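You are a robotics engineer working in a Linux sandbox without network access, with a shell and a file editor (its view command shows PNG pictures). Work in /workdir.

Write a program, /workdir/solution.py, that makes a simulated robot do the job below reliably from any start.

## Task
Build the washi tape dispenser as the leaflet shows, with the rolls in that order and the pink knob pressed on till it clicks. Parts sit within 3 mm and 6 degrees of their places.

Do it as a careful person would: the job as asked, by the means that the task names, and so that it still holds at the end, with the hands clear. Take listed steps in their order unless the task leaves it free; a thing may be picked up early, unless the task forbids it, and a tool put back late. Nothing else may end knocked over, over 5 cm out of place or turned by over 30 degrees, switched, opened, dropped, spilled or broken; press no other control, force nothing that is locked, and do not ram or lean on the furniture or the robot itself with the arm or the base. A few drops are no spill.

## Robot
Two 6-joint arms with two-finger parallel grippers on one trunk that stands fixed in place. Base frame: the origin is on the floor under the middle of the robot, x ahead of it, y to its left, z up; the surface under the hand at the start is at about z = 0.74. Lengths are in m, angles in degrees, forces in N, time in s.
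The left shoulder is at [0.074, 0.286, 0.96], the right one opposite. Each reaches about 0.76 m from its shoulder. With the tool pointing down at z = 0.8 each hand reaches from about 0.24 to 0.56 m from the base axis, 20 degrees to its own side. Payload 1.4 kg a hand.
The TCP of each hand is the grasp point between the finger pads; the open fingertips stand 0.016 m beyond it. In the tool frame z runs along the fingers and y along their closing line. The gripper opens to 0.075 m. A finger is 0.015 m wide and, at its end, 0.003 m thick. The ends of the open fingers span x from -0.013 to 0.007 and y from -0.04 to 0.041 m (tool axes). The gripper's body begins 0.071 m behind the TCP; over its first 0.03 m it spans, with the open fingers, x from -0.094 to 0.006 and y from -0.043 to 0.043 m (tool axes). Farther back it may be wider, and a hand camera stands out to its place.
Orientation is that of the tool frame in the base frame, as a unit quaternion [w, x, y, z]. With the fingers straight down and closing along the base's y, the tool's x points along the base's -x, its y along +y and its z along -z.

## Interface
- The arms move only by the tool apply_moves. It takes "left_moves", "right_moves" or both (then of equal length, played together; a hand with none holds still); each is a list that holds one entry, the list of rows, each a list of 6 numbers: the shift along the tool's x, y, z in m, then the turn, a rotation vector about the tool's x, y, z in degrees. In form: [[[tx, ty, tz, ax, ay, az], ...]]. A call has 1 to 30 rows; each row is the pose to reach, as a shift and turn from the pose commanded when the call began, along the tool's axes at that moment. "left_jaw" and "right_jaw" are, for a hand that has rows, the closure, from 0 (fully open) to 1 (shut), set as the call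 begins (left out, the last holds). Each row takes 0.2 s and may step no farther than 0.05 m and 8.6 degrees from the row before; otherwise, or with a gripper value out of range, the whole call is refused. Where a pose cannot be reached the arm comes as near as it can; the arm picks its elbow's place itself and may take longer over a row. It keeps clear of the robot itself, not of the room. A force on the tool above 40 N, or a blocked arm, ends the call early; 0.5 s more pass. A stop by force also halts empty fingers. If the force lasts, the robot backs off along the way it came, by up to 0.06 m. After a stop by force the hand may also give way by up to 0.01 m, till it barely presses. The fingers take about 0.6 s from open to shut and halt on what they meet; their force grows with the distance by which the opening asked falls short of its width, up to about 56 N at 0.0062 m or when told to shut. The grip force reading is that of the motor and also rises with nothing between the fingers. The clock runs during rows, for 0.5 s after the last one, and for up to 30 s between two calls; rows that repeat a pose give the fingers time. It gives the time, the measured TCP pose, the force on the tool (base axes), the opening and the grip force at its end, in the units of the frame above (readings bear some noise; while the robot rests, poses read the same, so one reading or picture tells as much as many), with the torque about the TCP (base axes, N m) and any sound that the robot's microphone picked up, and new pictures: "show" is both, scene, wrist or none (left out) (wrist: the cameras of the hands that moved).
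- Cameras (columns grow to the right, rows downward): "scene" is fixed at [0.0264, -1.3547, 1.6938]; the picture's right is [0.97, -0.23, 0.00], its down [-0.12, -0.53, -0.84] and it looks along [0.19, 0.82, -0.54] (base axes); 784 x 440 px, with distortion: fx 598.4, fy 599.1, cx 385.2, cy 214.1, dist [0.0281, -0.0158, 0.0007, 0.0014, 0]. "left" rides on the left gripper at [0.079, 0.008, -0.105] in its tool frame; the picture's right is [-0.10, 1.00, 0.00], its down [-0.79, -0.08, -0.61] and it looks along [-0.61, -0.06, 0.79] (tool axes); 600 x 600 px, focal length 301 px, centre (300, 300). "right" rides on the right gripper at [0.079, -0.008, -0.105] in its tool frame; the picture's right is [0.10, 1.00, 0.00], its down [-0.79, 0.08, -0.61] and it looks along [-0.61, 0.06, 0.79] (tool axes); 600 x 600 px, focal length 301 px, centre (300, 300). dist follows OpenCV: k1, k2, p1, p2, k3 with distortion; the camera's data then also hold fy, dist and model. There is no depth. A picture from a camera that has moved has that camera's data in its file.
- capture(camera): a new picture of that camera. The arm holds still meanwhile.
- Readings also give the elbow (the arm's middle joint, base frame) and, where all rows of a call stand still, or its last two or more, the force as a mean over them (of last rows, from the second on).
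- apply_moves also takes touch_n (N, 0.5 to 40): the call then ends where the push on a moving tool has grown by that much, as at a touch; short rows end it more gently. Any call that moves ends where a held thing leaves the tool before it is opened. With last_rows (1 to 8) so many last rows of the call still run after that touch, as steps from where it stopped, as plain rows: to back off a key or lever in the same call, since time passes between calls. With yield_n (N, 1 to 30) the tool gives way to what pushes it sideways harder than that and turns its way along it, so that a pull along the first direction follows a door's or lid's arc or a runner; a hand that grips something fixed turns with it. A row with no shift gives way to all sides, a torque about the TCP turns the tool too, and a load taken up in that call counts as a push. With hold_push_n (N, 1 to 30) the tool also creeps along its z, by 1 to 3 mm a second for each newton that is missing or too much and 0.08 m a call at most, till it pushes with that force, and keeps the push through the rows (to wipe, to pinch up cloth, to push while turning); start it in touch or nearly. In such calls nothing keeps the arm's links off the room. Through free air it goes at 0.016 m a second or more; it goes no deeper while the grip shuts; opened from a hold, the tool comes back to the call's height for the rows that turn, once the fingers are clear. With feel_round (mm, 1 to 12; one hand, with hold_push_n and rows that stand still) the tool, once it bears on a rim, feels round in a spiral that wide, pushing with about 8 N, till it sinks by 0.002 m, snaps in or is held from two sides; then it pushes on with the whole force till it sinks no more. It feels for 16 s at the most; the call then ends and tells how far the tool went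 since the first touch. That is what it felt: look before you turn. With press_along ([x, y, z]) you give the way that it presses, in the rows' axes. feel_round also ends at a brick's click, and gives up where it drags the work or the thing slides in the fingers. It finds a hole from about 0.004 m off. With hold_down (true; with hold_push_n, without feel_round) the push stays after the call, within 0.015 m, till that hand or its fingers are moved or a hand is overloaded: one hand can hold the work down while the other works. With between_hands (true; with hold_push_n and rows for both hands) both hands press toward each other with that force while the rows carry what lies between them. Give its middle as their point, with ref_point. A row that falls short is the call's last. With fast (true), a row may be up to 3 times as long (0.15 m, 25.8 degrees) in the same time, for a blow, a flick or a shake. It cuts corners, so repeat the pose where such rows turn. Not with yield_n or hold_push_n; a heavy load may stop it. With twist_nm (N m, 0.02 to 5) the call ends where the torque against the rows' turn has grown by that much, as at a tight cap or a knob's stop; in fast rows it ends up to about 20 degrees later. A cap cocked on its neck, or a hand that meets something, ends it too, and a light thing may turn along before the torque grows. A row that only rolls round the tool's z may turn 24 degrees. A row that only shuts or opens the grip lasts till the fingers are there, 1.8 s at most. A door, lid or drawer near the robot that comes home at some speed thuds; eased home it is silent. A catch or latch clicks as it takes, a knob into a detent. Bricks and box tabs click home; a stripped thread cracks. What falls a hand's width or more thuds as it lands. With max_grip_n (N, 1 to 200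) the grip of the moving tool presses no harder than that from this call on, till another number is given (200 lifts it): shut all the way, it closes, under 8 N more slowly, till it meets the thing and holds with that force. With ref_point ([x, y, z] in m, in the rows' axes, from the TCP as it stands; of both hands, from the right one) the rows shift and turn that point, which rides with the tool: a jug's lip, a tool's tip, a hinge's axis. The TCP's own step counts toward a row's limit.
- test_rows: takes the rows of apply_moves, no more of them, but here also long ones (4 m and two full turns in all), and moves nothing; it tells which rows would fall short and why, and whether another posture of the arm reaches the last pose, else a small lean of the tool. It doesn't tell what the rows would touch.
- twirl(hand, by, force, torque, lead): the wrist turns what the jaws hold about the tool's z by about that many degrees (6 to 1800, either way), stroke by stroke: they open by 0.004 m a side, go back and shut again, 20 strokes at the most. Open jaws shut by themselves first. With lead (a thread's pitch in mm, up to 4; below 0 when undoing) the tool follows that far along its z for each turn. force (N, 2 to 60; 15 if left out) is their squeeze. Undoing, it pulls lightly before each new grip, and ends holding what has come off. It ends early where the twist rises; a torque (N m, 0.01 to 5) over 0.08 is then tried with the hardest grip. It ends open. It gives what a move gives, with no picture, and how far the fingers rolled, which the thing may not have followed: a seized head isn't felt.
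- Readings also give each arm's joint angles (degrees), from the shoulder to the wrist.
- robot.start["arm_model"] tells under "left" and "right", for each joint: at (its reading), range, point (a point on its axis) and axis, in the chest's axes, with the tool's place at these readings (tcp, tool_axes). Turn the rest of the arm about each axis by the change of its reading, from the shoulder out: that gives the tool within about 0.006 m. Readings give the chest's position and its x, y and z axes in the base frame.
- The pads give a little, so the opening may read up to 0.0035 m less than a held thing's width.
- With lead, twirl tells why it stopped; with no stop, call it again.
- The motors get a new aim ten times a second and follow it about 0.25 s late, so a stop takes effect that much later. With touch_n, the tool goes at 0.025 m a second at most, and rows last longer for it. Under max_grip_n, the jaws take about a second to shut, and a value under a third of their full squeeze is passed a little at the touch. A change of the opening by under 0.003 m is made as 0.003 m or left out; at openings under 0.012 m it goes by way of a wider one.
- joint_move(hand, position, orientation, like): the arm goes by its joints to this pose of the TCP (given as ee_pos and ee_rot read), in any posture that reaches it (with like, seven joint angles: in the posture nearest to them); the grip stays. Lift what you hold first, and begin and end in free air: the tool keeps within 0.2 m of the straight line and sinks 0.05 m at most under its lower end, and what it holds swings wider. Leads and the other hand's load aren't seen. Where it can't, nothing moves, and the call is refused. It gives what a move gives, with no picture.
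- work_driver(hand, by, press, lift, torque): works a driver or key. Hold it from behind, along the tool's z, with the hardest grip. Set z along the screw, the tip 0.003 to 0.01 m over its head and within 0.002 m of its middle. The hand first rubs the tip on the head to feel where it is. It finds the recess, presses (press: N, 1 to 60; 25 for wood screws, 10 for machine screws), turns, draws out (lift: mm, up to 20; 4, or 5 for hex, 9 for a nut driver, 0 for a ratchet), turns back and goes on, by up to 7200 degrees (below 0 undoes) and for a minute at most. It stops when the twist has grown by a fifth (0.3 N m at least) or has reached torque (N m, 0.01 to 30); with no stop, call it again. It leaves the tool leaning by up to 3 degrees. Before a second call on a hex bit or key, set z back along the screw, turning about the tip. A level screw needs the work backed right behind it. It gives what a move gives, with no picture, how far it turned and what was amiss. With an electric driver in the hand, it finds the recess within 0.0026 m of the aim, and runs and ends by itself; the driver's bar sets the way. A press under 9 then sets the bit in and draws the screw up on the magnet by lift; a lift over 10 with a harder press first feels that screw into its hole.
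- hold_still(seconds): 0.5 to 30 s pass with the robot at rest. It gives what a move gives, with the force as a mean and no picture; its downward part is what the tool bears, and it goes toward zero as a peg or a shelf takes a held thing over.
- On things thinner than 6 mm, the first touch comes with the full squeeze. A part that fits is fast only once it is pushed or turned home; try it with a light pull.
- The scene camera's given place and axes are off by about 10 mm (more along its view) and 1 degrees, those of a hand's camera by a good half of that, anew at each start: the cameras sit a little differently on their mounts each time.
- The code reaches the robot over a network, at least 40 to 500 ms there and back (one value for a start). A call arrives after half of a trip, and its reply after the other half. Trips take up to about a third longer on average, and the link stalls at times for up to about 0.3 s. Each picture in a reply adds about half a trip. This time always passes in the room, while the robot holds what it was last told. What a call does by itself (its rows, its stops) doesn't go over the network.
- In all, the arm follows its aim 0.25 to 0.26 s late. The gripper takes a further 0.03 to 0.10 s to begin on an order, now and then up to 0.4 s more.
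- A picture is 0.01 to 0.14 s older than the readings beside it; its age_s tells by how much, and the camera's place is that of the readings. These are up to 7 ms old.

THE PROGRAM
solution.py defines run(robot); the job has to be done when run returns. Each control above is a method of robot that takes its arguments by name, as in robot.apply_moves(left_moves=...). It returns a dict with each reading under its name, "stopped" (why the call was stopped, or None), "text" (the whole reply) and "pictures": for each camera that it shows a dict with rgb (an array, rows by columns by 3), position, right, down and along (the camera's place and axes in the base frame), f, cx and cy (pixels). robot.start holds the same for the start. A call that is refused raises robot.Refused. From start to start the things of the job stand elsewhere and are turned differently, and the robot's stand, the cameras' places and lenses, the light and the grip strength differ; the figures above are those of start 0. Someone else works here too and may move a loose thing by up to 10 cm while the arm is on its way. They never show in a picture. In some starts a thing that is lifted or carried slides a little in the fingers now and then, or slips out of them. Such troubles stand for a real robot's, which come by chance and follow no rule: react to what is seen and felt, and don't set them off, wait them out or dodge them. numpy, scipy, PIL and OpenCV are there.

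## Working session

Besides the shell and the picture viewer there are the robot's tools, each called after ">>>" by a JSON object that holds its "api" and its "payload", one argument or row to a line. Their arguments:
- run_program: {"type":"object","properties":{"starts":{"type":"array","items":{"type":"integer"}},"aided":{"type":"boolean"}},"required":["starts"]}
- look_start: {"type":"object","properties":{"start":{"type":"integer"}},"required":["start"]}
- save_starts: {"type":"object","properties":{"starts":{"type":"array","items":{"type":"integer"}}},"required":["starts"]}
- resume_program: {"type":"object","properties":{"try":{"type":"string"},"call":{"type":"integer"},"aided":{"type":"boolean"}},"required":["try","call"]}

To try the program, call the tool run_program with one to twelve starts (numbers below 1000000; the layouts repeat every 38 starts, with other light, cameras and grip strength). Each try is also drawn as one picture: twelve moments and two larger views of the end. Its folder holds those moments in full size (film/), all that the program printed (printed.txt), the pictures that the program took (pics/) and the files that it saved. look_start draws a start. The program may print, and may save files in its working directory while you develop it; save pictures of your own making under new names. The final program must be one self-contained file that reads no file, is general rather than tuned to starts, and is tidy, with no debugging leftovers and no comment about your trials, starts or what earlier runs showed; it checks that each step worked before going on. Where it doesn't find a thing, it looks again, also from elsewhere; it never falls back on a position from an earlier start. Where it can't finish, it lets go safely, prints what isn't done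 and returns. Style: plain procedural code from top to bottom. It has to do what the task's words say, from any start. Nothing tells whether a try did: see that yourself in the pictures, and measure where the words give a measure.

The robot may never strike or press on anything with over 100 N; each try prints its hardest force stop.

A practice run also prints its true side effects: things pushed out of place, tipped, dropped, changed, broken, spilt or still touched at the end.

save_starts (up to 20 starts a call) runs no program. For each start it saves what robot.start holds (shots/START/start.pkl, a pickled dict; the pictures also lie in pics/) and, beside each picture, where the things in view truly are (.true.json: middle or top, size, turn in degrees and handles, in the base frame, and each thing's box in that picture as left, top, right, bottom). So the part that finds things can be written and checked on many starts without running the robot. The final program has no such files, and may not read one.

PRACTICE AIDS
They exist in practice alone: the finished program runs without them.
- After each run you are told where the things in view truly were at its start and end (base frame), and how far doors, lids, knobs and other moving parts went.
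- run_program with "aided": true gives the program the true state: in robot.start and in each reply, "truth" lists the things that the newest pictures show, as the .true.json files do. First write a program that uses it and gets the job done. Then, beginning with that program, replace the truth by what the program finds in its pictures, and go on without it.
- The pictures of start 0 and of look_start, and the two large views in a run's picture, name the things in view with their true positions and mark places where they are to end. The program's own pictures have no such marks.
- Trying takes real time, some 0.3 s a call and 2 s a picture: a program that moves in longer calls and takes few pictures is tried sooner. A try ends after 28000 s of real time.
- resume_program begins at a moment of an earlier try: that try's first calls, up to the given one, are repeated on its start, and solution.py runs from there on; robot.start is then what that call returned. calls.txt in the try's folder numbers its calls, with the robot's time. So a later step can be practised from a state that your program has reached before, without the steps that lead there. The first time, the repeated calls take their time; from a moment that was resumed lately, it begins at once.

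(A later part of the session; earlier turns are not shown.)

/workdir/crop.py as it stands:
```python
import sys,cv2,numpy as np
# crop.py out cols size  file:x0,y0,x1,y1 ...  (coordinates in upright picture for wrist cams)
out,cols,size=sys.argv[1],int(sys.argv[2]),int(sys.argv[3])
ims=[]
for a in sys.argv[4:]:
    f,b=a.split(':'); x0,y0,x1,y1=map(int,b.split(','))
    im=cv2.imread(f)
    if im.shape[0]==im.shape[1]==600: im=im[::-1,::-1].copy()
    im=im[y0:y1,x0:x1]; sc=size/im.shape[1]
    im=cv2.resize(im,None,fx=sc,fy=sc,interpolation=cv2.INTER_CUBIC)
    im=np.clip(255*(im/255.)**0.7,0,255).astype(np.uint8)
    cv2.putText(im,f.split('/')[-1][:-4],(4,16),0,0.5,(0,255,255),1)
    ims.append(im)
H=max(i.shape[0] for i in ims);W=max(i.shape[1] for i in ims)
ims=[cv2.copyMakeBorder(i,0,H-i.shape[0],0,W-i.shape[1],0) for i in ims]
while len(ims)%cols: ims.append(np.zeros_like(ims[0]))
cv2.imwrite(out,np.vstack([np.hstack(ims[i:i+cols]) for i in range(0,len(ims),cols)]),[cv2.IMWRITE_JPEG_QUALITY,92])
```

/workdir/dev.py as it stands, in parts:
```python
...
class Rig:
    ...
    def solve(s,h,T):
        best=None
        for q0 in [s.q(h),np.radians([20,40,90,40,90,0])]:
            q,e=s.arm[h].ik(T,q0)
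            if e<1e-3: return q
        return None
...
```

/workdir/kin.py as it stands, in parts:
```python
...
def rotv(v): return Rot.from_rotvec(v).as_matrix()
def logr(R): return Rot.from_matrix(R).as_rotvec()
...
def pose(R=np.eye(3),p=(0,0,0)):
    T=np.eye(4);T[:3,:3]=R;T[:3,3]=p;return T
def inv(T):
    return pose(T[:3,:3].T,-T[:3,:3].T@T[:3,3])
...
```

>>> {"api": "run_program", "payload": {
  "starts": [5],
  "aided": true
}}

```text
start 5: the program ran to its end; ended at 177 s after 148 calls; force stops 0; side effects: none; picture: runs/004_start5/film.png
truly, at the start (base frame, m): dispenser cheek middle [0.29, 0.3, 0.773], turned -90.0 degrees; dispenser cheek middle [0.29, -0.04, 0.773], turned -90.0 degrees; patterned roll middle [0.205, -0.135, 0.752], turned -87.0 degrees; patterned roll middle [0.413, 0.368, 0.753], turned 81.0 degrees; patterned roll middle [0.516, -0.04, 0.753], turned -37.0 degrees; patterned roll middle [0.519, 0.238, 0.753], turned -10.0 degrees; patterned roll middle [0.538, -0.146, 0.753], turned -120.0 degrees; patterned roll middle [0.53, 0.408, 0.753], turned -114.0 degrees; dowel middle [0.263, 0.131, 0.767], turned 0.0 degrees; tear bar middle [0.325, 0.13, 0.762], turned -90.0 degrees; end knob middle [0.294, -0.134, 0.755], turned -105.0 degrees; taping board middle [0.38, 0.13, 0.751], turned -90.0 degrees; dispenser base middle [0.426, 0.13, 0.76], turned -90.0 degrees; tape dispenser leaflet middle [0.67, 0.115, 0.873], turned -91.0 degrees
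truly, at the end (base frame, m): dispenser cheek middle [0.29, 0.3, 0.773], turned -90.0 degrees; dispenser cheek middle [0.29, -0.04, 0.773], turned -90.0 degrees; patterned roll middle [0.205, -0.135, 0.752], turned -87.0 degrees; patterned roll middle [0.413, 0.368, 0.753], turned 81.0 degrees; patterned roll middle [0.516, -0.04, 0.753], turned -37.0 degrees; patterned roll middle [0.519, 0.238, 0.753], turned -10.0 degrees; patterned roll middle [0.538, -0.146, 0.753], turned -120.0 degrees; patterned roll middle [0.53, 0.408, 0.753], turned -114.0 degrees; dowel middle [0.263, 0.131, 0.767], turned 0.0 degrees; tear bar middle [0.325, 0.13, 0.762], turned -90.0 degrees; end knob middle [0.294, -0.134, 0.755], turned -105.0 degrees; taping board middle [0.38, 0.13, 0.751], turned -90.0 degrees; dispenser base middle [0.426, 0.13, 0.76], turned -90.0 degrees; tape dispenser leaflet middle [0.67, 0.115, 0.873], turned -91.0 degrees
-0.23] [-1.0, 1.3, -1.2] 24.3
1 10 [0.428  0.1314 0.859 ] [-2.    0.4  -1.    0.02  0.36 -0.23] [0.6, 0.1, 0.5] 25.1
1 11 [0.4283 0.131  0.8593] [-1.7   1.   -0.7  -0.09  0.24 -0.24] [-3.0, 1.0, -0.3] 26.0
2 0 [0.4294 0.1305 0.8604] [-0.6   0.5  -0.6  -0.09  0.13 -0.24] [-0.1, 0.7, -1.0] 26.8
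2 1 [0.4299 0.1304 0.8612] [-0.1   0.4  -0.8  -0.22  0.13 -0.13] [1.6, -0.4, -0.4] 27.7
2 2 [0.4295 0.1303 0.861 ] [-0.5   0.3  -2.   -0.09  0.24 -0.24] [-1.8, -0.3, -0.5] 28.5
2 3 [0.429  0.1303 0.8618] [-1.    0.3  -2.2  -0.09  0.24 -0.24] [-0.5, 1.2, -0.1] 29.4
2 4 [0.4291 0.1303 0.8628] [-0.9   0.3  -2.2  -0.09  0.24 -0.24] [-0.1, 0.4, -1.4] 30.2
2 5 [0.429  0.1303 0.8635] [-1.    0.3  -2.5   0.02  0.36 -0.23] [-0.2, 0.4, -0.3] 31.1
2 6 [0.4293 0.1301 0.8638] [-0.7   0.1  -1.2  -0.09  0.24 -0.24] [1.2, -0.3, 0.0] 31.9
2 7 [0.4293 0.1302 0.8637] [-0.7   0.2  -0.3  -0.09  0.24 -0.24] [0.3, 0.0, 0.7] 32.7
2 8 [0.43   0.1299 0.8634] [ 0.   -0.1   0.4  -0.1   0.24 -0.12] [-0.7, 0.3, 0.7] 33.6
2 9 [0.4301 0.1298 0.8631] [ 0.1  -0.2   1.1  -0.1   0.13 -0.12] [0.9, 0.2, 0.8] 34.4
2 10 [0.4303 0.1297 0.863 ] [ 0.3  -0.3   2.   -0.22  0.13 -0.13] [0.3, 0.0, -0.6] 35.3
2 11 [0.4309 0.1294 0.8629] [ 0.9  -0.6   2.9  -0.22 -0.1  -0.13] [-0.3, -0.7, 0.7] 36.1
0 [-0.1  -1.2   3.4   0.11 -0.46 -0.11]
1 [ 1.29 -0.7   3.56 -0.34 -0.28 -0.06]
unreachable left [0.4632 0.13   0.801 ]
3 [ 0.6   0.    2.9   0.   -0.46  0.  ]
4 [-1.8   1.9   1.    0.    0.34 -0.23]
5 [ 1.1  -0.7   2.4  -0.32 -0.32  0.16]
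6 [ 0.8  -1.6   4.1  -0.49 -0.16 -0.  ]
7 [ 2.4  -0.15  1.58  0.17 -0.3   0.15]
8 [ 1.05 -0.19  3.2  -0.31 -0.36 -0.2 ]
9 [ 0.95  0.01  2.3   0.1  -0.35  0.05]
10 [ 0.82  0.48  3.9  -0.39 -0.34  0.44]
11 [ 0.72 -1.48  3.4  -0.06 -0.15 -0.44]
12 [ 1.65 -0.13  3.8  -0.28 -0.23  0.24]
13 [ 1.37 -0.2   2.64 -0.3  -0.05  0.11]
14 [-0.93 -0.1   1.54 -0.04 -0.05  0.36]
dispenser cheek [ 1.2   0.2   1.8   0.34 -0.34 -0.11]
dispenser cheek [ 1.06  0.52  2.6  -0.21 -0.42  0.39]
dispenser cheek [-0.09  1.13  2.06  0.33 -0.19  0.14]
dispenser cheek [ 0.4  -0.26  1.96 -0.41 -0.18 -0.  ]
dispenser cheek [ 1.56  0.2   3.09  0.03 -0.13  0.25]
tear bar [ 0.9  -0.3   3.6  -0.34 -0.34 -0.23]
tear bar [ 1.3  -0.3   4.   -0.24 -0.08  0.32]
tear bar [ 0.01  0.1  24.64 -0.11  0.33 -0.04]
tear bar [ 0.36 -0.32 26.7   0.15 -0.18 -0.3 ]
tear bar [ 0.5   0.34 26.09  0.23 -0.17  0.24]
dowel [ 1.5  -1.5  26.6  -0.57 -0.34  0.  ]
dowel [ 0.3  -0.   25.7  -0.08  0.08  0.16]
dowel [ 0.26  0.04 25.46  0.01 -0.21 -0.24]
```

```bash
cd /workdir/runs/004_start5; head -24 printed.txt; ls s*.png | wc -l; python3 /workdir/crop.py /workdir/v/m.jpg 2 900 s000.png:50,250,550,600 s004.png:50,150,550,600 s001.png:50,250,550,600 s008.png:50,150,550,600
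```

```text
err [ 0.6  -0.9   3.1  -0.21  0.02 -0.25]
0 0 [0.4304 0.1296 0.8622] [-0.6  -0.4   2.2  -0.22  0.13 -0.13] [-0.4, 0.4, -0.4] 6.6
0 1 [0.4304 0.1296 0.8622] [-1.6  -0.4   2.2  -0.22  0.13 -0.13] [-0.1, 0.1, 0.9] 7.4
0 2 [0.431  0.1297 0.8612] [-2.   -0.3   1.2  -0.1   0.24 -0.12] [-0.7, 0.3, -0.1] 8.3
0 3 [0.4333 0.1298 0.8613] [-0.7  -0.2   1.3  -0.23  0.13 -0.02] [1.1, 0.5, -0.2] 9.1
0 4 [0.4339 0.1293 0.8613] [-1.1  -0.7   1.3  -0.23  0.02 -0.02] [-0.5, 0.5, 0.0] 10.0
0 5 [0.4345 0.1277 0.8612] [-1.5  -2.3   1.2  -0.22  0.02 -0.13] [-2.4, 0.4, -0.6] 10.8
0 6 [0.4349 0.1288 0.8611] [-0.1  -1.2   1.1  -0.23 -0.1  -0.02] [-1.3, 0.4, 0.1] 11.6
0 7 [0.4347 0.1288 0.861 ] [ 0.7  -1.2   1.   -0.23 -0.1  -0.02] [0.6, -0.4, -0.3] 12.5
0 8 [0.4334 0.129  0.8601] [ 0.4  -1.    0.1  -0.1   0.13 -0.12] [0.7, -0.6, -0.2] 13.3
0 9 [0.4318 0.1294 0.8591] [-0.2  -0.6  -0.9   0.01  0.37 -0.11] [0.6, -1.1, -0.4] 14.2
0 10 [0.4308 0.1291 0.8582] [-0.2  -0.9  -1.8   0.02  0.37 -0.23] [1.6, -1.0, 0.8] 15.0
0 11 [0.4296 0.1295 0.8585] [-0.4  -0.5  -1.5   0.02  0.48 -0.23] [2.0, -0.4, 0.8] 15.9
1 0 [0.4293 0.1304 0.8576] [-0.7  -0.6  -2.4   0.01  0.6  -0.11] [0.2, 0.3, -0.2] 16.7
1 1 [0.4292 0.132  0.858 ] [-0.8   0.   -2.    0.    0.48  0.  ] [-0.6, -0.2, -0.4] 17.6
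1 2 [0.429  0.1319 0.8579] [-1.   -1.1  -2.1   0.    0.48  0.  ] [0.5, 0.2, 0.3] 18.4
1 3 [0.4291 0.1321 0.8579] [-0.9  -1.9  -2.1   0.01  0.48 -0.11] [0.8, -0.5, 0.8] 19.2
1 4 [0.4287 0.1332 0.8583] [-1.3  -1.8  -1.7   0.12  0.48 -0.1 ] [1.1, -0.4, 0.6] 20.1
1 5 [0.4283 0.1344 0.8584] [-1.7  -1.6  -1.6   0.12  0.48 -0.1 ] [-1.0, 1.1, -0.2] 20.9
1 6 [0.4282 0.1342 0.8585] [-1.8  -0.8  -1.5   0.12  0.48 -0.1 ] [0.1, 0.1, -0.2] 21.8
1 7 [0.428  0.1334 0.8586] [-2.   -0.6  -1.4   0.13  0.48 -0.22] [0.0, 0.2, -0.6] 22.6
1 8 [0.4281 0.1329 0.8586] [-1.9  -0.1  -1.4   0.13  0.36 -0.22] [-0.2, 0.2, 0.2] 23.5
1 9 [0.4288 0.1321 0.859 ] [-1.2   0.1  -1.    0.02  0.36 -0.23] [-1.0, 1.3, -1.2] 24.3
1 10 [0.428  0.1314 0.859 ] [-2.    0.4  -1.    0.02  0.36 -0.23] [0.6, 0.1, 0.5] 25.1
27
```

View /workdir/v/m.jpg

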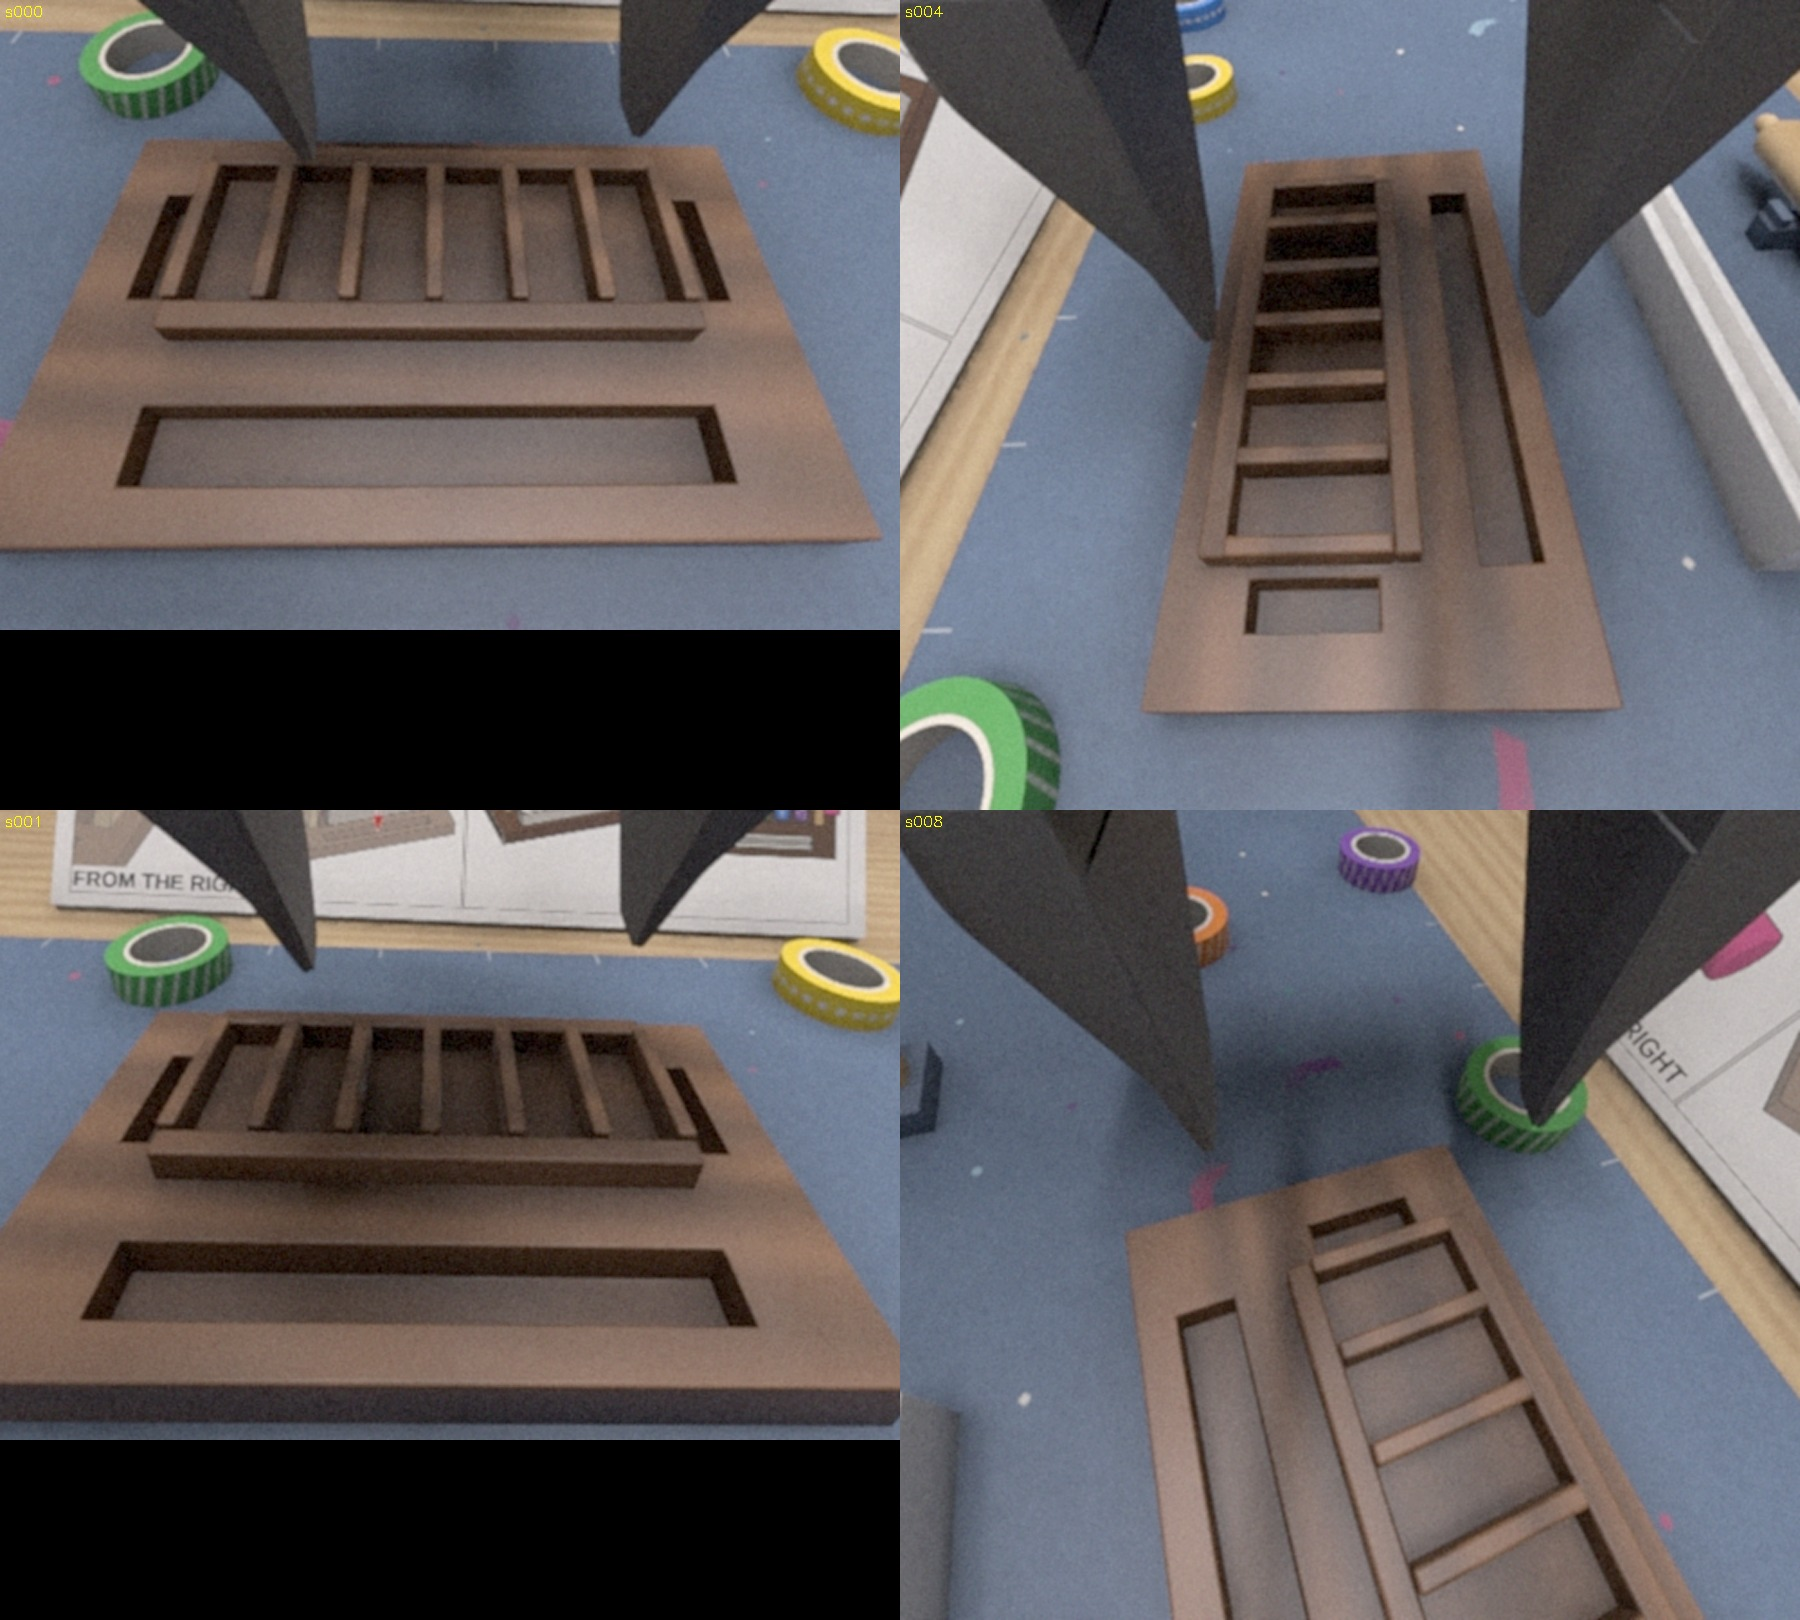

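```bash
cd /workdir/runs/004_start5; python3 /workdir/crop.py /workdir/v/m.jpg 4 450 s015.png:180,280,420,520 s016.png:180,280,420,520 s017.png:180,280,420,520 s018.png:180,280,420,520 s019.png:80,240,520,600 s020.png:130,260,470,600 s022.png:130,260,470,600 s023.png:150,240,450,540  s021.png:80,240,520,600 s024.png:50,200,550,600 s025.png:100,200,500,600 s026.png:100,200,500,600
```

```text
(no output)
```

View /workdir/v/m.jpg

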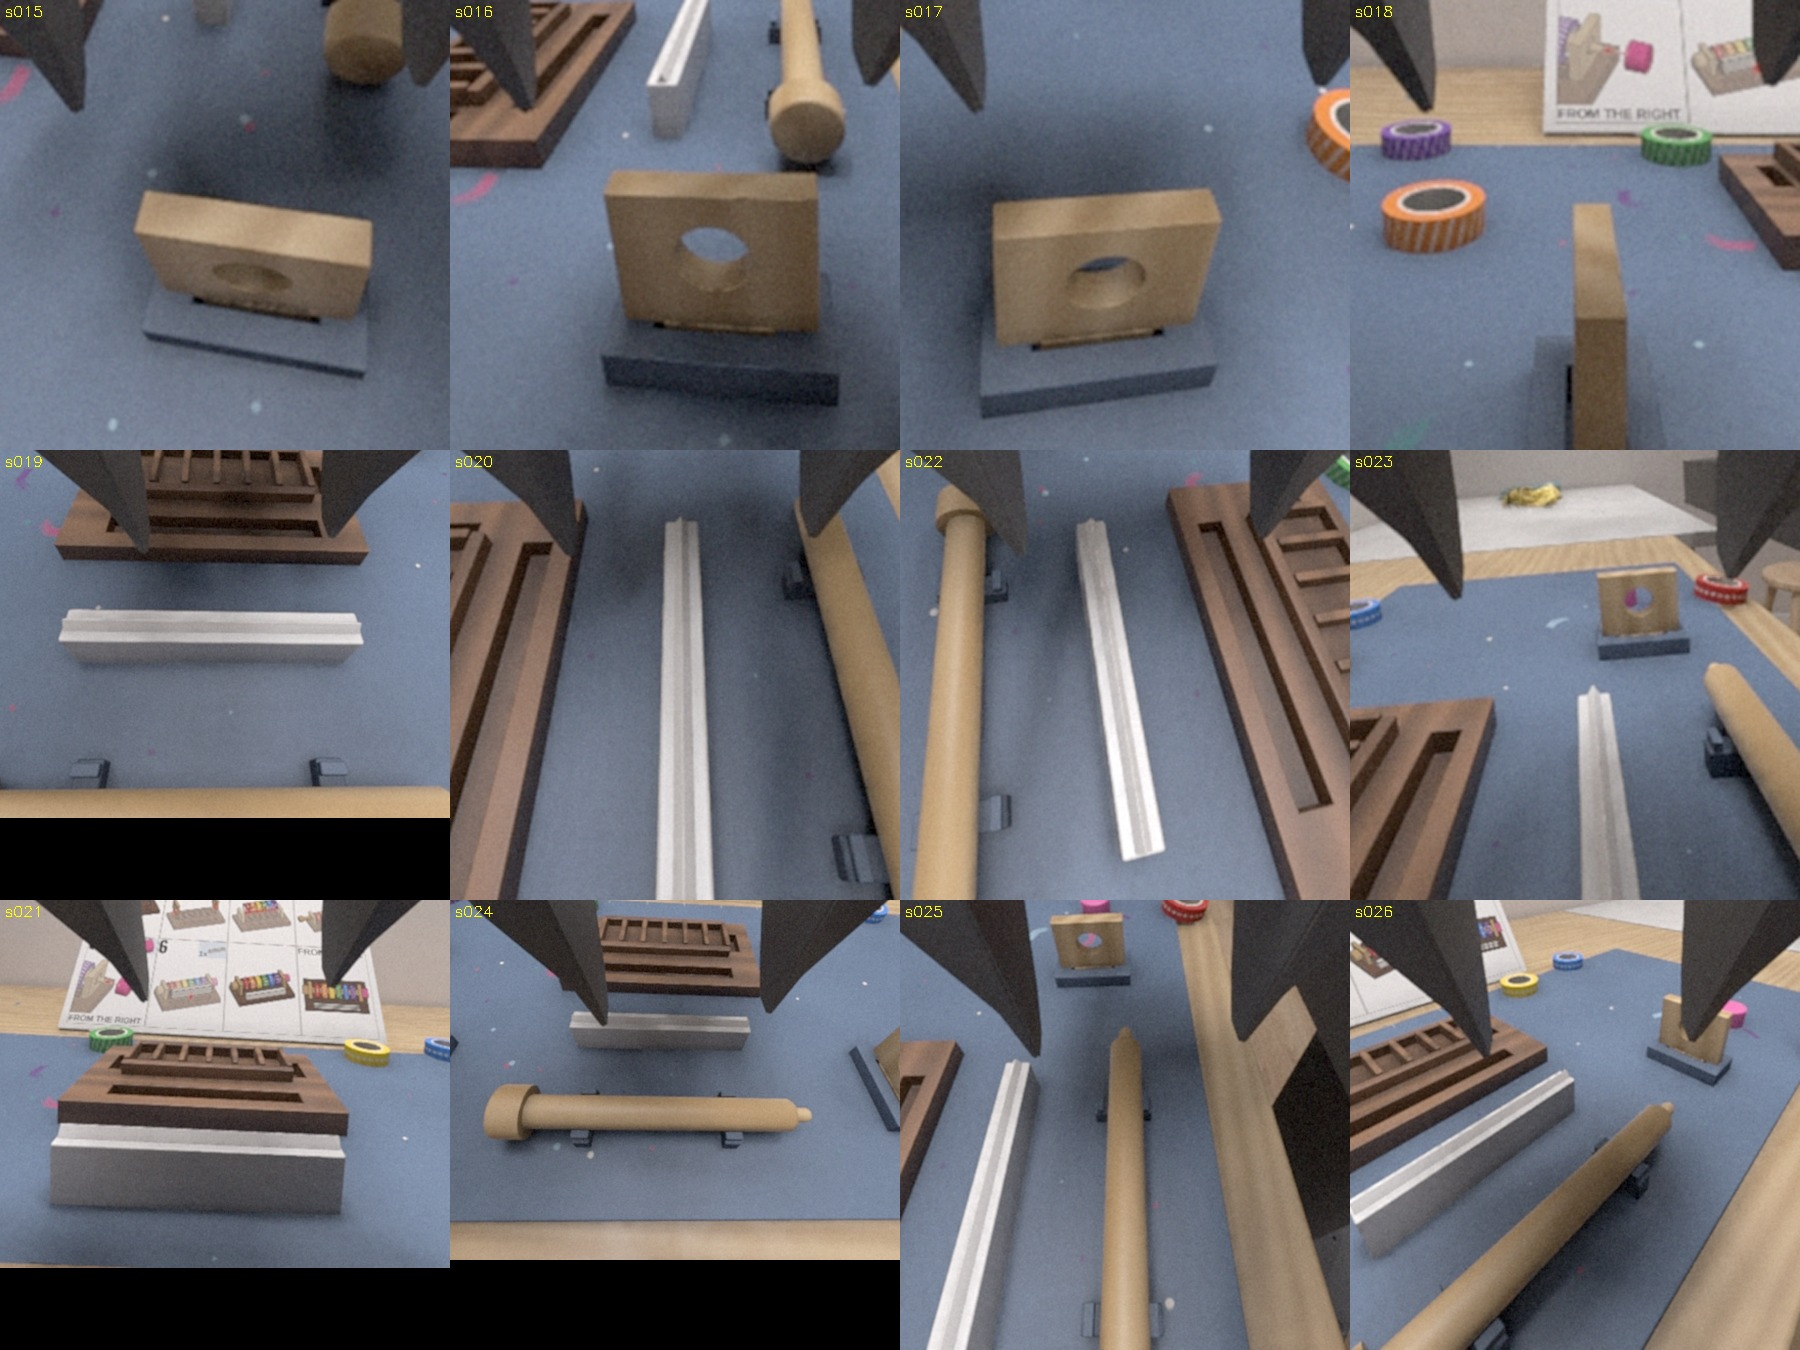

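```bash
cd /workdir; cat > /tmp/d.py <<'E'
exec(open('/workdir/dev.py').read())
d=pickle.load(open('runs/004_start5/s004.pkl','rb')); p=d['pic']; print({k:v for k,v in p.items() if k!='rgb'})
def raw(m,o=(900,0),c=(50,150)):
    m=np.array(m,float); u=(m-o+0.5)/1.8+c-0.5
    return 599-u
K=np.array([[p['f'],0,p['cx']],[0,p['f'],p['cy']],[0,0,1]])
img=raw([(1142,711),(1621,707),(1479,150),(1246,165)])
obj=np.array([(0.05,0.092,0),(-0.05,0.092,0),(-0.05,-0.092,0),(0.05,-0.092,0)])
ok,rv,tv=cv2.solvePnP(obj,img,K,None,flags=cv2.SOLVEPNP_IPPE)
rv,tv=cv2.solvePnPRefineLM(obj,img,K,None,rv,tv)
print(cv2.projectPoints(obj,rv,tv,K,None)[0][:,0]-img)
T=inv(pose(rotv(rv[:,0]),tv[:,0])); print(T, T[:3,3]+[0.426,0.13,0])
def back(m,z):
    u=raw(m); r=T[:3,:3]@np.linalg.solve(K,[*u,1]); return ((T[:3,3]+r*(z-T[2,3])/r[2])*1000).round(1)
for m in [(1250,579),(1381,577),(1382,630),(1245,633),(1479,565),(1546,561),(1430,195),(1465,194)]: print(m,back(m,0))
for z in (0.008,0.01,0.012):
  print(z,[back(m,z)[:2] for m in [(1200,556),(1421,553),(1227,555),(1393,553),(1227,537),(1238,463),(1238,450),(1275,178)]])
E
python3 /tmp/d.py
```

```text
{'position': array([0.4337, 0.2344, 0.918 ]), 'right': array([ 0.9953, -0.0967,  0.0049]), 'down': array([-0.0791, -0.7833,  0.6166]), 'along': array([-0.0557, -0.6142, -0.7873]), 'f': 301.3, 'cx': 300.0, 'cy': 300.0, 'age_s': 0.036}
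[[-0.1059  0.3124]
 [-0.1273 -0.3146]
 [ 0.4114 -0.0174]
 [ 0.0653  0.0553]]
[[ 0.997  -0.0522  0.0569 -0.0056]
 [-0.0026 -0.7592 -0.6508  0.0959]
 [ 0.0772  0.6487 -0.7571  0.1459]
 [ 0.      0.      0.      1.    ]] [0.4204 0.2259 0.1459]
(1250, 579) [29.5 67.5  0. ]
(1381, 577) [-2.1 67.6  0. ]
(1382, 630) [-1.9 78.2  0. ]
(1245, 633) [29.4 78.4  0. ]
(1479, 565) [-25.5  65.5   0. ]
(1546, 561) [-41.3  64.9   0. ]
(1430, 195) [-27.  -65.6   0. ]
(1465, 194) [-40.6 -65.    0. ]
0.008 [array([40.1, 64. ]), array([-11.7,  64.5]), array([33.6, 64. ]), array([-5.3, 64.3]), array([34.2, 60. ]), array([33.9, 42.2]), array([34.3, 38.7]), array([ 34. , -72.2])]
0.01 [array([39.4, 64.5]), array([-11.6,  64.9]), array([33.1, 64.4]), array([-5.3, 64.8]), array([33.6, 60.6]), array([33.3, 43. ]), array([33.8, 39.5]), array([ 33.5, -69.8])]
0.012 [array([38.7, 65. ]), array([-11.5,  65.4]), array([32.5, 64.9]), array([-5.3, 65.2]), array([33. , 61.1]), array([32.7, 43.7]), array([33.2, 40.4]), array([ 32.9, -67.3])]
```

```bash
cd /workdir; cat > vis.py <<'E'
import numpy as np, cv2
from kin import *
MM=1e-3
def box(x0,x1,y0,y1,z0,z1):
    lo,hi=np.array([x0,y0,z0])*MM,np.array([x1,y1,z1])*MM
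    lines=[]
    for k in range(3):
        i,j=(k+1)%3,(k+2)%3
        for u in (lo,hi):
            for v in (lo,hi):
                a=lo.copy();a[i],a[j]=u[i],v[j];b=a.copy();b[k]=hi[k];lines.append((a,b))
    return dict(A=np.vstack([np.eye(3),-np.eye(3)]),b=np.r_[hi,-lo],lines=lines,round=None)
def drum(r,y0,y1,n=32):
    t=np.arange(n)*2*np.pi/n
    A=np.vstack([np.c_[np.cos(t),0*t,np.sin(t)],[0,1,0],[0,-1,0]])
    return dict(A=A,b=np.r_[np.full(n,r),y1,-y0]*MM,lines=[],round=np.array([r,y0,y1])*MM)
def hull(pts):
    from scipy.spatial import ConvexHull
    pts=np.array(pts,float)*MM; H=ConvexHull(pts); E=H.equations; lines=[]
    for i,(s,nb) in enumerate(zip(H.simplices,H.neighbors)):
        for k,j in enumerate(nb):
            if j>i and E[i,:3]@E[j,:3]<0.999: lines.append(tuple(pts[np.delete(s,k)]))
    E=np.unique(E.round(7),axis=0)
    return dict(A=E[:,:3],b=-E[:,3],lines=lines,round=None)
def solid(shape,colour,*holes): return dict(shape=shape,colour=np.log(np.array(colour,float)),holes=holes)
def span(shape,o,d,grow=0.):
    den=d@shape['A'].T; den[abs(den)<1e-9]=1e-9
    t=(shape['b']+grow-shape['A']@o)/den
    ti=np.where(den<0,t,-np.inf); to=np.where(den>0,t,np.inf)
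    return ti.max(1),to.min(1),ti.argmax(1),to.argmin(1)
def cast(scene,eye,dirs):
    """scene: [(solids,T)] -> depth, log colour, owner"""
    depth=np.full(len(dirs),np.inf); col=np.tile(np.log([150.,140,130]),(len(dirs),1)); own=np.full(len(dirs),-1)
    for n,(solids,T) in enumerate(scene):
        R=T[:3,:3]; o=R.T@(eye-T[:3,3]); d=dirs@R
        for s in solids:
            t0,t1,k,_=span(s['shape'],o,d)
            i=np.flatnonzero((t0<t1)&(t0>0)&(t0<depth))
            if not len(i): continue
            t,N=t0[i],s['shape']['A'][k[i]]
            for h in s['holes']:
                h0,h1,_,hk=span(h,o,d[i],1e-6)
                m=(h0<=t)&(t<h1); t=np.where(m,h1,t); N=np.where(m[:,None],-h['A'][hk],N)
            m=(t<t1[i])&(t<depth[i]); i=i[m]
            depth[i]=t[m]; own[i]=n
            col[i]=s['colour']+np.log(np.interp(N[m]@R[2],[-1,0,1],[0.4,0.55,1]))[:,None]
    return depth,col,own
def outline(solids,eye,gap):
    """sample points and tangents of all edges, in the part's frame"""
    P,Tn=[],[]
    def line(a,b):
        L=np.linalg.norm(b-a); n=max(1,int(L/gap))
        P.append(a+(b-a)*((np.arange(n)+0.5)/n)[:,None]); Tn.append(np.tile((b-a)/L,(n,1)))
    for s in solids:
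        for sh in (s['shape'],*s['holes']):
            for a,b in sh['lines']: line(a,b)
            if sh['round'] is not None:
                r,y0,y1=sh['round']; n=int(2*np.pi*r/gap)+4; t=np.arange(n)*2*np.pi/n
                for y in (y0,y1):
                    P.append(np.c_[r*np.cos(t),0*t+y,r*np.sin(t)]); Tn.append(np.c_[-np.sin(t),0*t,np.cos(t)])
                D=np.hypot(eye[0],eye[2])
                if D>r and sh is s['shape']:
                    for sg in (1,-1):
                        t=np.arctan2(eye[2],eye[0])+sg*np.arccos(r/D)
                        line(np.array([r*np.cos(t),y0,r*np.sin(t)]),np.array([r*np.cos(t),y1,r*np.sin(t)]))
    return np.vstack(P),np.vstack(Tn)
def cam_pose(p):
    u,_,vt=np.linalg.svd(np.c_[p['right'],p['down'],p['along']]); return pose(u@vt,p['position'])
def apply(T,P): return P@T[:3,:3].T+T[:3,3]
def pix(pic,Pc): return Pc[...,:2]/Pc[...,2:]*pic['f']+[pic['cx']-0.5,pic['cy']-0.5]
def rays(pic,uv):
    d=np.concatenate([(uv-[pic['cx']-0.5,pic['cy']-0.5])/pic['f'],np.ones(uv.shape[:-1]+(1,))],-1); return d/np.linalg.norm(d,axis=-1,keepdims=True)
def edges(pic,C,solids,T,others,gap=0.002,least=0.25,side=1.5):
    """visible contrast edges: points (part frame), image normals, expected log colour step"""
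    X=inv(C)@T; P,Tn=outline(solids,inv(X)[:3,3],gap)
    Pc=apply(X,P); k=Pc[:,2]>0.03; P,Tn,Pc=P[k],Tn[k],Pc[k]
    uv=pix(pic,Pc); t=pix(pic,apply(X,P+Tn*1e-4))-uv; L=np.linalg.norm(t,axis=1)
    k=(uv>4).all(1)&(uv<595).all(1)&(L>0.2*1e-4*pic['f']/Pc[:,2]); P,Pc,uv,t=P[k],Pc[k],uv[k],t[k]/L[k,None]
    n=np.c_[-t[:,1],t[:,0]]
    scene=[(solids,T)]+others
    d0=cast(scene,C[:3,3],rays(pic,uv)@C[:3,:3].T)[0]
    k=d0>np.linalg.norm(Pc,axis=1)-0.001; P,uv,n=P[k],uv[k],n[k]
    off=np.array([-2*side,-side*0.5,side*0.5,2*side])
    d,c,o=cast(scene,C[:3,3],rays(pic,(uv[None]+off[:,None,None]*n).reshape(-1,2))@C[:3,:3].T)
    c=c.reshape(4,-1,3); o=o.reshape(4,-1)
    D=c[2]-c[1]; s=np.linalg.norm(D,axis=1)
    k=(s>least)&((o[1]==0)|(o[2]==0))&(np.linalg.norm(c[3]-c[2],axis=1)<0.5*s)&(np.linalg.norm(c[1]-c[0],axis=1)<0.5*s)
    return P[k],n[k],D[k]
def respond(img,uv,n,D,reach):
    s=np.arange(-reach-1,reach+2,dtype=np.float32); t=np.c_[n[:,1],-n[:,0]]
    prof=0
    for w in (-1.5,0,1.5):
        g=(uv[:,None]+w*t[:,None]+s[None,:,None]*n[:,None]).astype(np.float32)
        prof=prof+cv2.remap(img,g,None,cv2.INTER_LINEAR,borderMode=cv2.BORDER_REPLICATE)/3
    level=cv2.blur(prof,(9,1),borderType=cv2.BORDER_REPLICATE)[:,1:-1] if reach>5 else prof.mean(1,keepdims=True)
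    G=(prof[:,2:]-prof[:,:-2])/(level+8)
    Dn=D/np.linalg.norm(D,axis=1,keepdims=True)
    along=np.einsum('nlc,nc->nl',G,Dn)
    return along,np.linalg.norm(G,axis=2)
def peaks(along,norm,reach):
    s=np.arange(-reach,reach+1.)
    a,b,c=along[:,:-2],along[:,1:-1],along[:,2:]
    ok=(b>a)&(b>=c)&(b>0.06)&(b>0.5*norm[:,1:-1])
    return s[1:-1]+np.where(ok,0.5*(a-c)/np.minimum(a-2*b+c,-1e-6),0),np.where(ok,b,0)
def twist(x): return pose(rotv(x[3:]),x[:3])
def untwist(T): return np.r_[T[:3,3],logr(T[:3,:3])]
def jac(pic,X,P,n):
    Pc=apply(X,P); z=Pc[:,2:]
    g=np.c_[n*pic['f']/z,-(n*Pc[:,:2]).sum(1,keepdims=True)*pic['f']/z**2]@X[:3,:3]
    return np.c_[g,np.cross(P,g)]
def fit(pic,C,solids,T0,others,sigma,reaches=(16,6,3),T=None,gap=0.002):
    img=pic.setdefault('img',cv2.GaussianBlur(pic['rgb'].astype(np.float32),(0,0),0.6))
    T=T0 if T is None else T; W=np.diag(1/np.array(sigma,float)**2)
    for reach in reaches:
        P,n,D=edges(pic,C,solids,T,others,gap)
        if len(P)<8: return dict(T=T0,H=0*W,share=0,n=0)
        uv=pix(pic,apply(inv(C)@T,P))
        at,val=peaks(*respond(img,uv,n,D,reach),reach)
        val=np.minimum(val/(0.35*np.linalg.norm(D,axis=1,keepdims=True)),1)
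        for wide in np.geomspace(reach*0.7,max(1,reach/6),6):
            X=inv(C)@T; now=((pix(pic,apply(X,P))-uv)*n).sum(1)
            e=at-now[:,None]; sc=val/(1+(e/wide)**2)**2; j=sc.argmax(1); i=np.arange(len(P))
            e,w=e[i,j],sc[i,j]/max(1,wide)**2
            Jm=jac(pic,X,P,n); H=Jm.T@(Jm*w[:,None])
            T=T@twist(np.linalg.solve(H+W,Jm.T@(w*e)-W@untwist(inv(T0)@T)))
    good=(abs(e)<1.2)&(val[i,j]>0.2)
    return dict(T=T,H=H,share=good.mean(),n=int(good.sum()),P=P,nn=n,e=e,w=w,good=good,at=uv+n*at[i,j][:,None],rms=float(np.sqrt(np.mean(e[good]**2))) if good.any() else 9)
def draw(pic,C,res,scale=2,im=None,gam=0.7):
    if im is None:
        im=cv2.resize(pic['rgb'][...,::-1],None,fx=scale,fy=scale,interpolation=cv2.INTER_CUBIC); im=(255*(im/255.)**gam).astype(np.uint8)
    if 'P' in res:
      for u,g in zip(pix(pic,apply(inv(C)@res['T'],res['P'])),res['good']):
        cv2.circle(im,tuple(((u+0.5)*scale*16-8).astype(int).tolist()),16,(0,255,0) if g else (0,0,255),-1,cv2.LINE_AA,4)
    return im
def render(pic,C,scene,step=2):
    g=np.stack(np.meshgrid(np.arange(0,600,step),np.arange(0,600,step)),-1).astype(float)
    d,c,o=cast(scene,C[:3,3],rays(pic,g.reshape(-1,2))@C[:3,:3].T)
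    return np.clip(np.exp(c),0,255).reshape(g.shape[0],-1,3).astype(np.uint8)
E
cat > /tmp/e.py <<'E'
exec(open('/workdir/dev.py').read())
from vis import *
import time
WAL=(115,80,62); BLUE=(68,82,105)
G0=dict(hx=50,hy=92,zt=18,ax=14,mx=15.8,my=73,mw=5.4,md=10,sx=-34,sw=7.5,sl=65.4,sd=10,pl=19,rw=25,zr=26,zd=28,pitch=21,dw=2,ry=65)
def base(g):
    g=type('o',(),g); S=[solid(box(-g.hx,g.hx,-g.hy,g.hy,0,g.zt),WAL,box(g.sx-g.sw,g.sx+g.sw,-g.sl,g.sl,g.zt-g.sd,g.zt),*[box(g.ax-g.mx,g.ax+g.mx,s*g.my-g.mw,s*g.my+g.mw,g.zt-g.md,g.zt) for s in (1,-1)])]
    S+=[solid(box(g.ax+a,g.ax+b,-g.ry,g.ry,g.zt,g.zr),WAL) for a,b in ((g.pl,g.rw),(-g.rw,-g.pl))]
    S+=[solid(box(g.ax-g.pl,g.ax+g.pl,k*g.pitch-g.dw,k*g.pitch+g.dw,g.zt,g.zd),WAL) for k in range(-3,4)]
    return S
BOARD=[solid(box(-211,119,-400,400,-6,0),BLUE)]
if __name__=='__main__':
  B=pose(p=[0.426,0.13,0.746]); ims=[]; out={}
  for k in range(14):
    d=pickle.load(open(f'runs/004_start5/s{k:03d}.pkl','rb')); p=d['pic']; C=cam_pose(p)
    # coarse shift search
    img=cv2.GaussianBlur(p['rgb'].astype(np.float32),(0,0),2.5); L=np.log(img+8); gx=cv2.Sobel(L,-1,1,0)/8; gy=cv2.Sobel(L,-1,0,1)/8
    P,n,D=edges(p,C,base(G0),B,[(BOARD,B)],0.004); uv=pix(p,apply(inv(C)@B,P)); Dn=D/np.linalg.norm(D,axis=1,keepdims=True)
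    best=(-9,)
    for dx in range(-50,51,3):
      for dy in range(-50,51,3):
        u=np.clip(uv+[dx,dy],0,599).astype(int); s=np.clip(((gx[u[:,1],u[:,0]]*n[:,:1]+gy[u[:,1],u[:,0]]*n[:,1:])*Dn).sum(1),0,0.08).mean()
        best=max(best,(s,dx,dy))
    X=inv(C)@B; X[:2,3]+=np.array(best[1:])*X[2,3]/p['f']
    t=time.time(); r=fit(p,C,base(G0),B,[(BOARD,B)],[.02]*3+[.1]*3,(16,10,6,3),T=C@X)
    Ct=B@inv(r['T'])@C; out[k]=Ct
    print(k,best[1:],round(time.time()-t,2),round(r['share'],2),r['n'],round(r['rms'],2),(untwist(inv(C)@Ct)*([1000]*3+[57.3]*3)).round(1))
    ims.append(draw(p,C,r,1)[::-1,::-1][150:])
  pickle.dump(out,open('/tmp/cams.pkl','wb'))
  cv2.imwrite('v/m.jpg',np.vstack([np.hstack(ims[i:i+3]) for i in (0,3,6)]))
E
cp /tmp/e.py e.py; python3 e.py
```

```text
0 (1, -11) 0.09 0.63 622 0.53 [ -5.3 -10.9  10.6  -5.2   1.7  -5.4]
1 (10, -26) 0.08 0.58 637 0.62 [-6.4 -2.1  8.2 -4.1  2.  -6. ]
2 (-11, -26) 0.08 0.63 514 0.62 [ -3.1 -10.   12.1  -4.9   1.8  -5.4]
3 (22, 13) 0.08 0.25 234 0.71 [ -3.1 -22.8   6.3  -6.1  -0.8  -1.6]
4 (-14, -14) 0.08 0.65 546 0.57 [-12.1  -1.2  14.7  -3.1   6.3  -1.9]
5 (-5, -26) 0.05 0.79 299 0.6 [-18.6  -1.1  16.2  -3.7   7.7  -1.5]
6 (-17, -11) 0.07 0.6 508 0.57 [-6.3  4.3  9.5 -1.2  5.  -0.4]
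7 (4, -2) 0.08 0.73 543 0.5 [ 7.5 -5.   6.3 -1.6 -2.3 -8.4]
8 (16, -17) 0.05 0.75 315 0.54 [ 4.4 -4.8  7.3 -3.1 -1.4 -7.4]
9 (-26, 10) 0.07 0.57 455 0.54 [  3.7 -19.6   2.9  -4.5   4.1  -3.6]
10 (10, -5) 0.08 0.5 442 0.61 [ 1.6 -7.9  7.3 -3.5 -0.8 -6.6]
11 (-14, -11) 0.08 0.69 537 0.51 [ 0.6 -1.2  7.4 -2.6  4.3 -3.6]
12 (49, -35) 0.05 0.2 112 0.57 [-58.9  29.5   6.    3.1   7.7   2.6]
13 (10, -47) 0.05 0.17 80 0.69 [-6.3 20.1 -0.2 -1.3  2.5  2. ]
```

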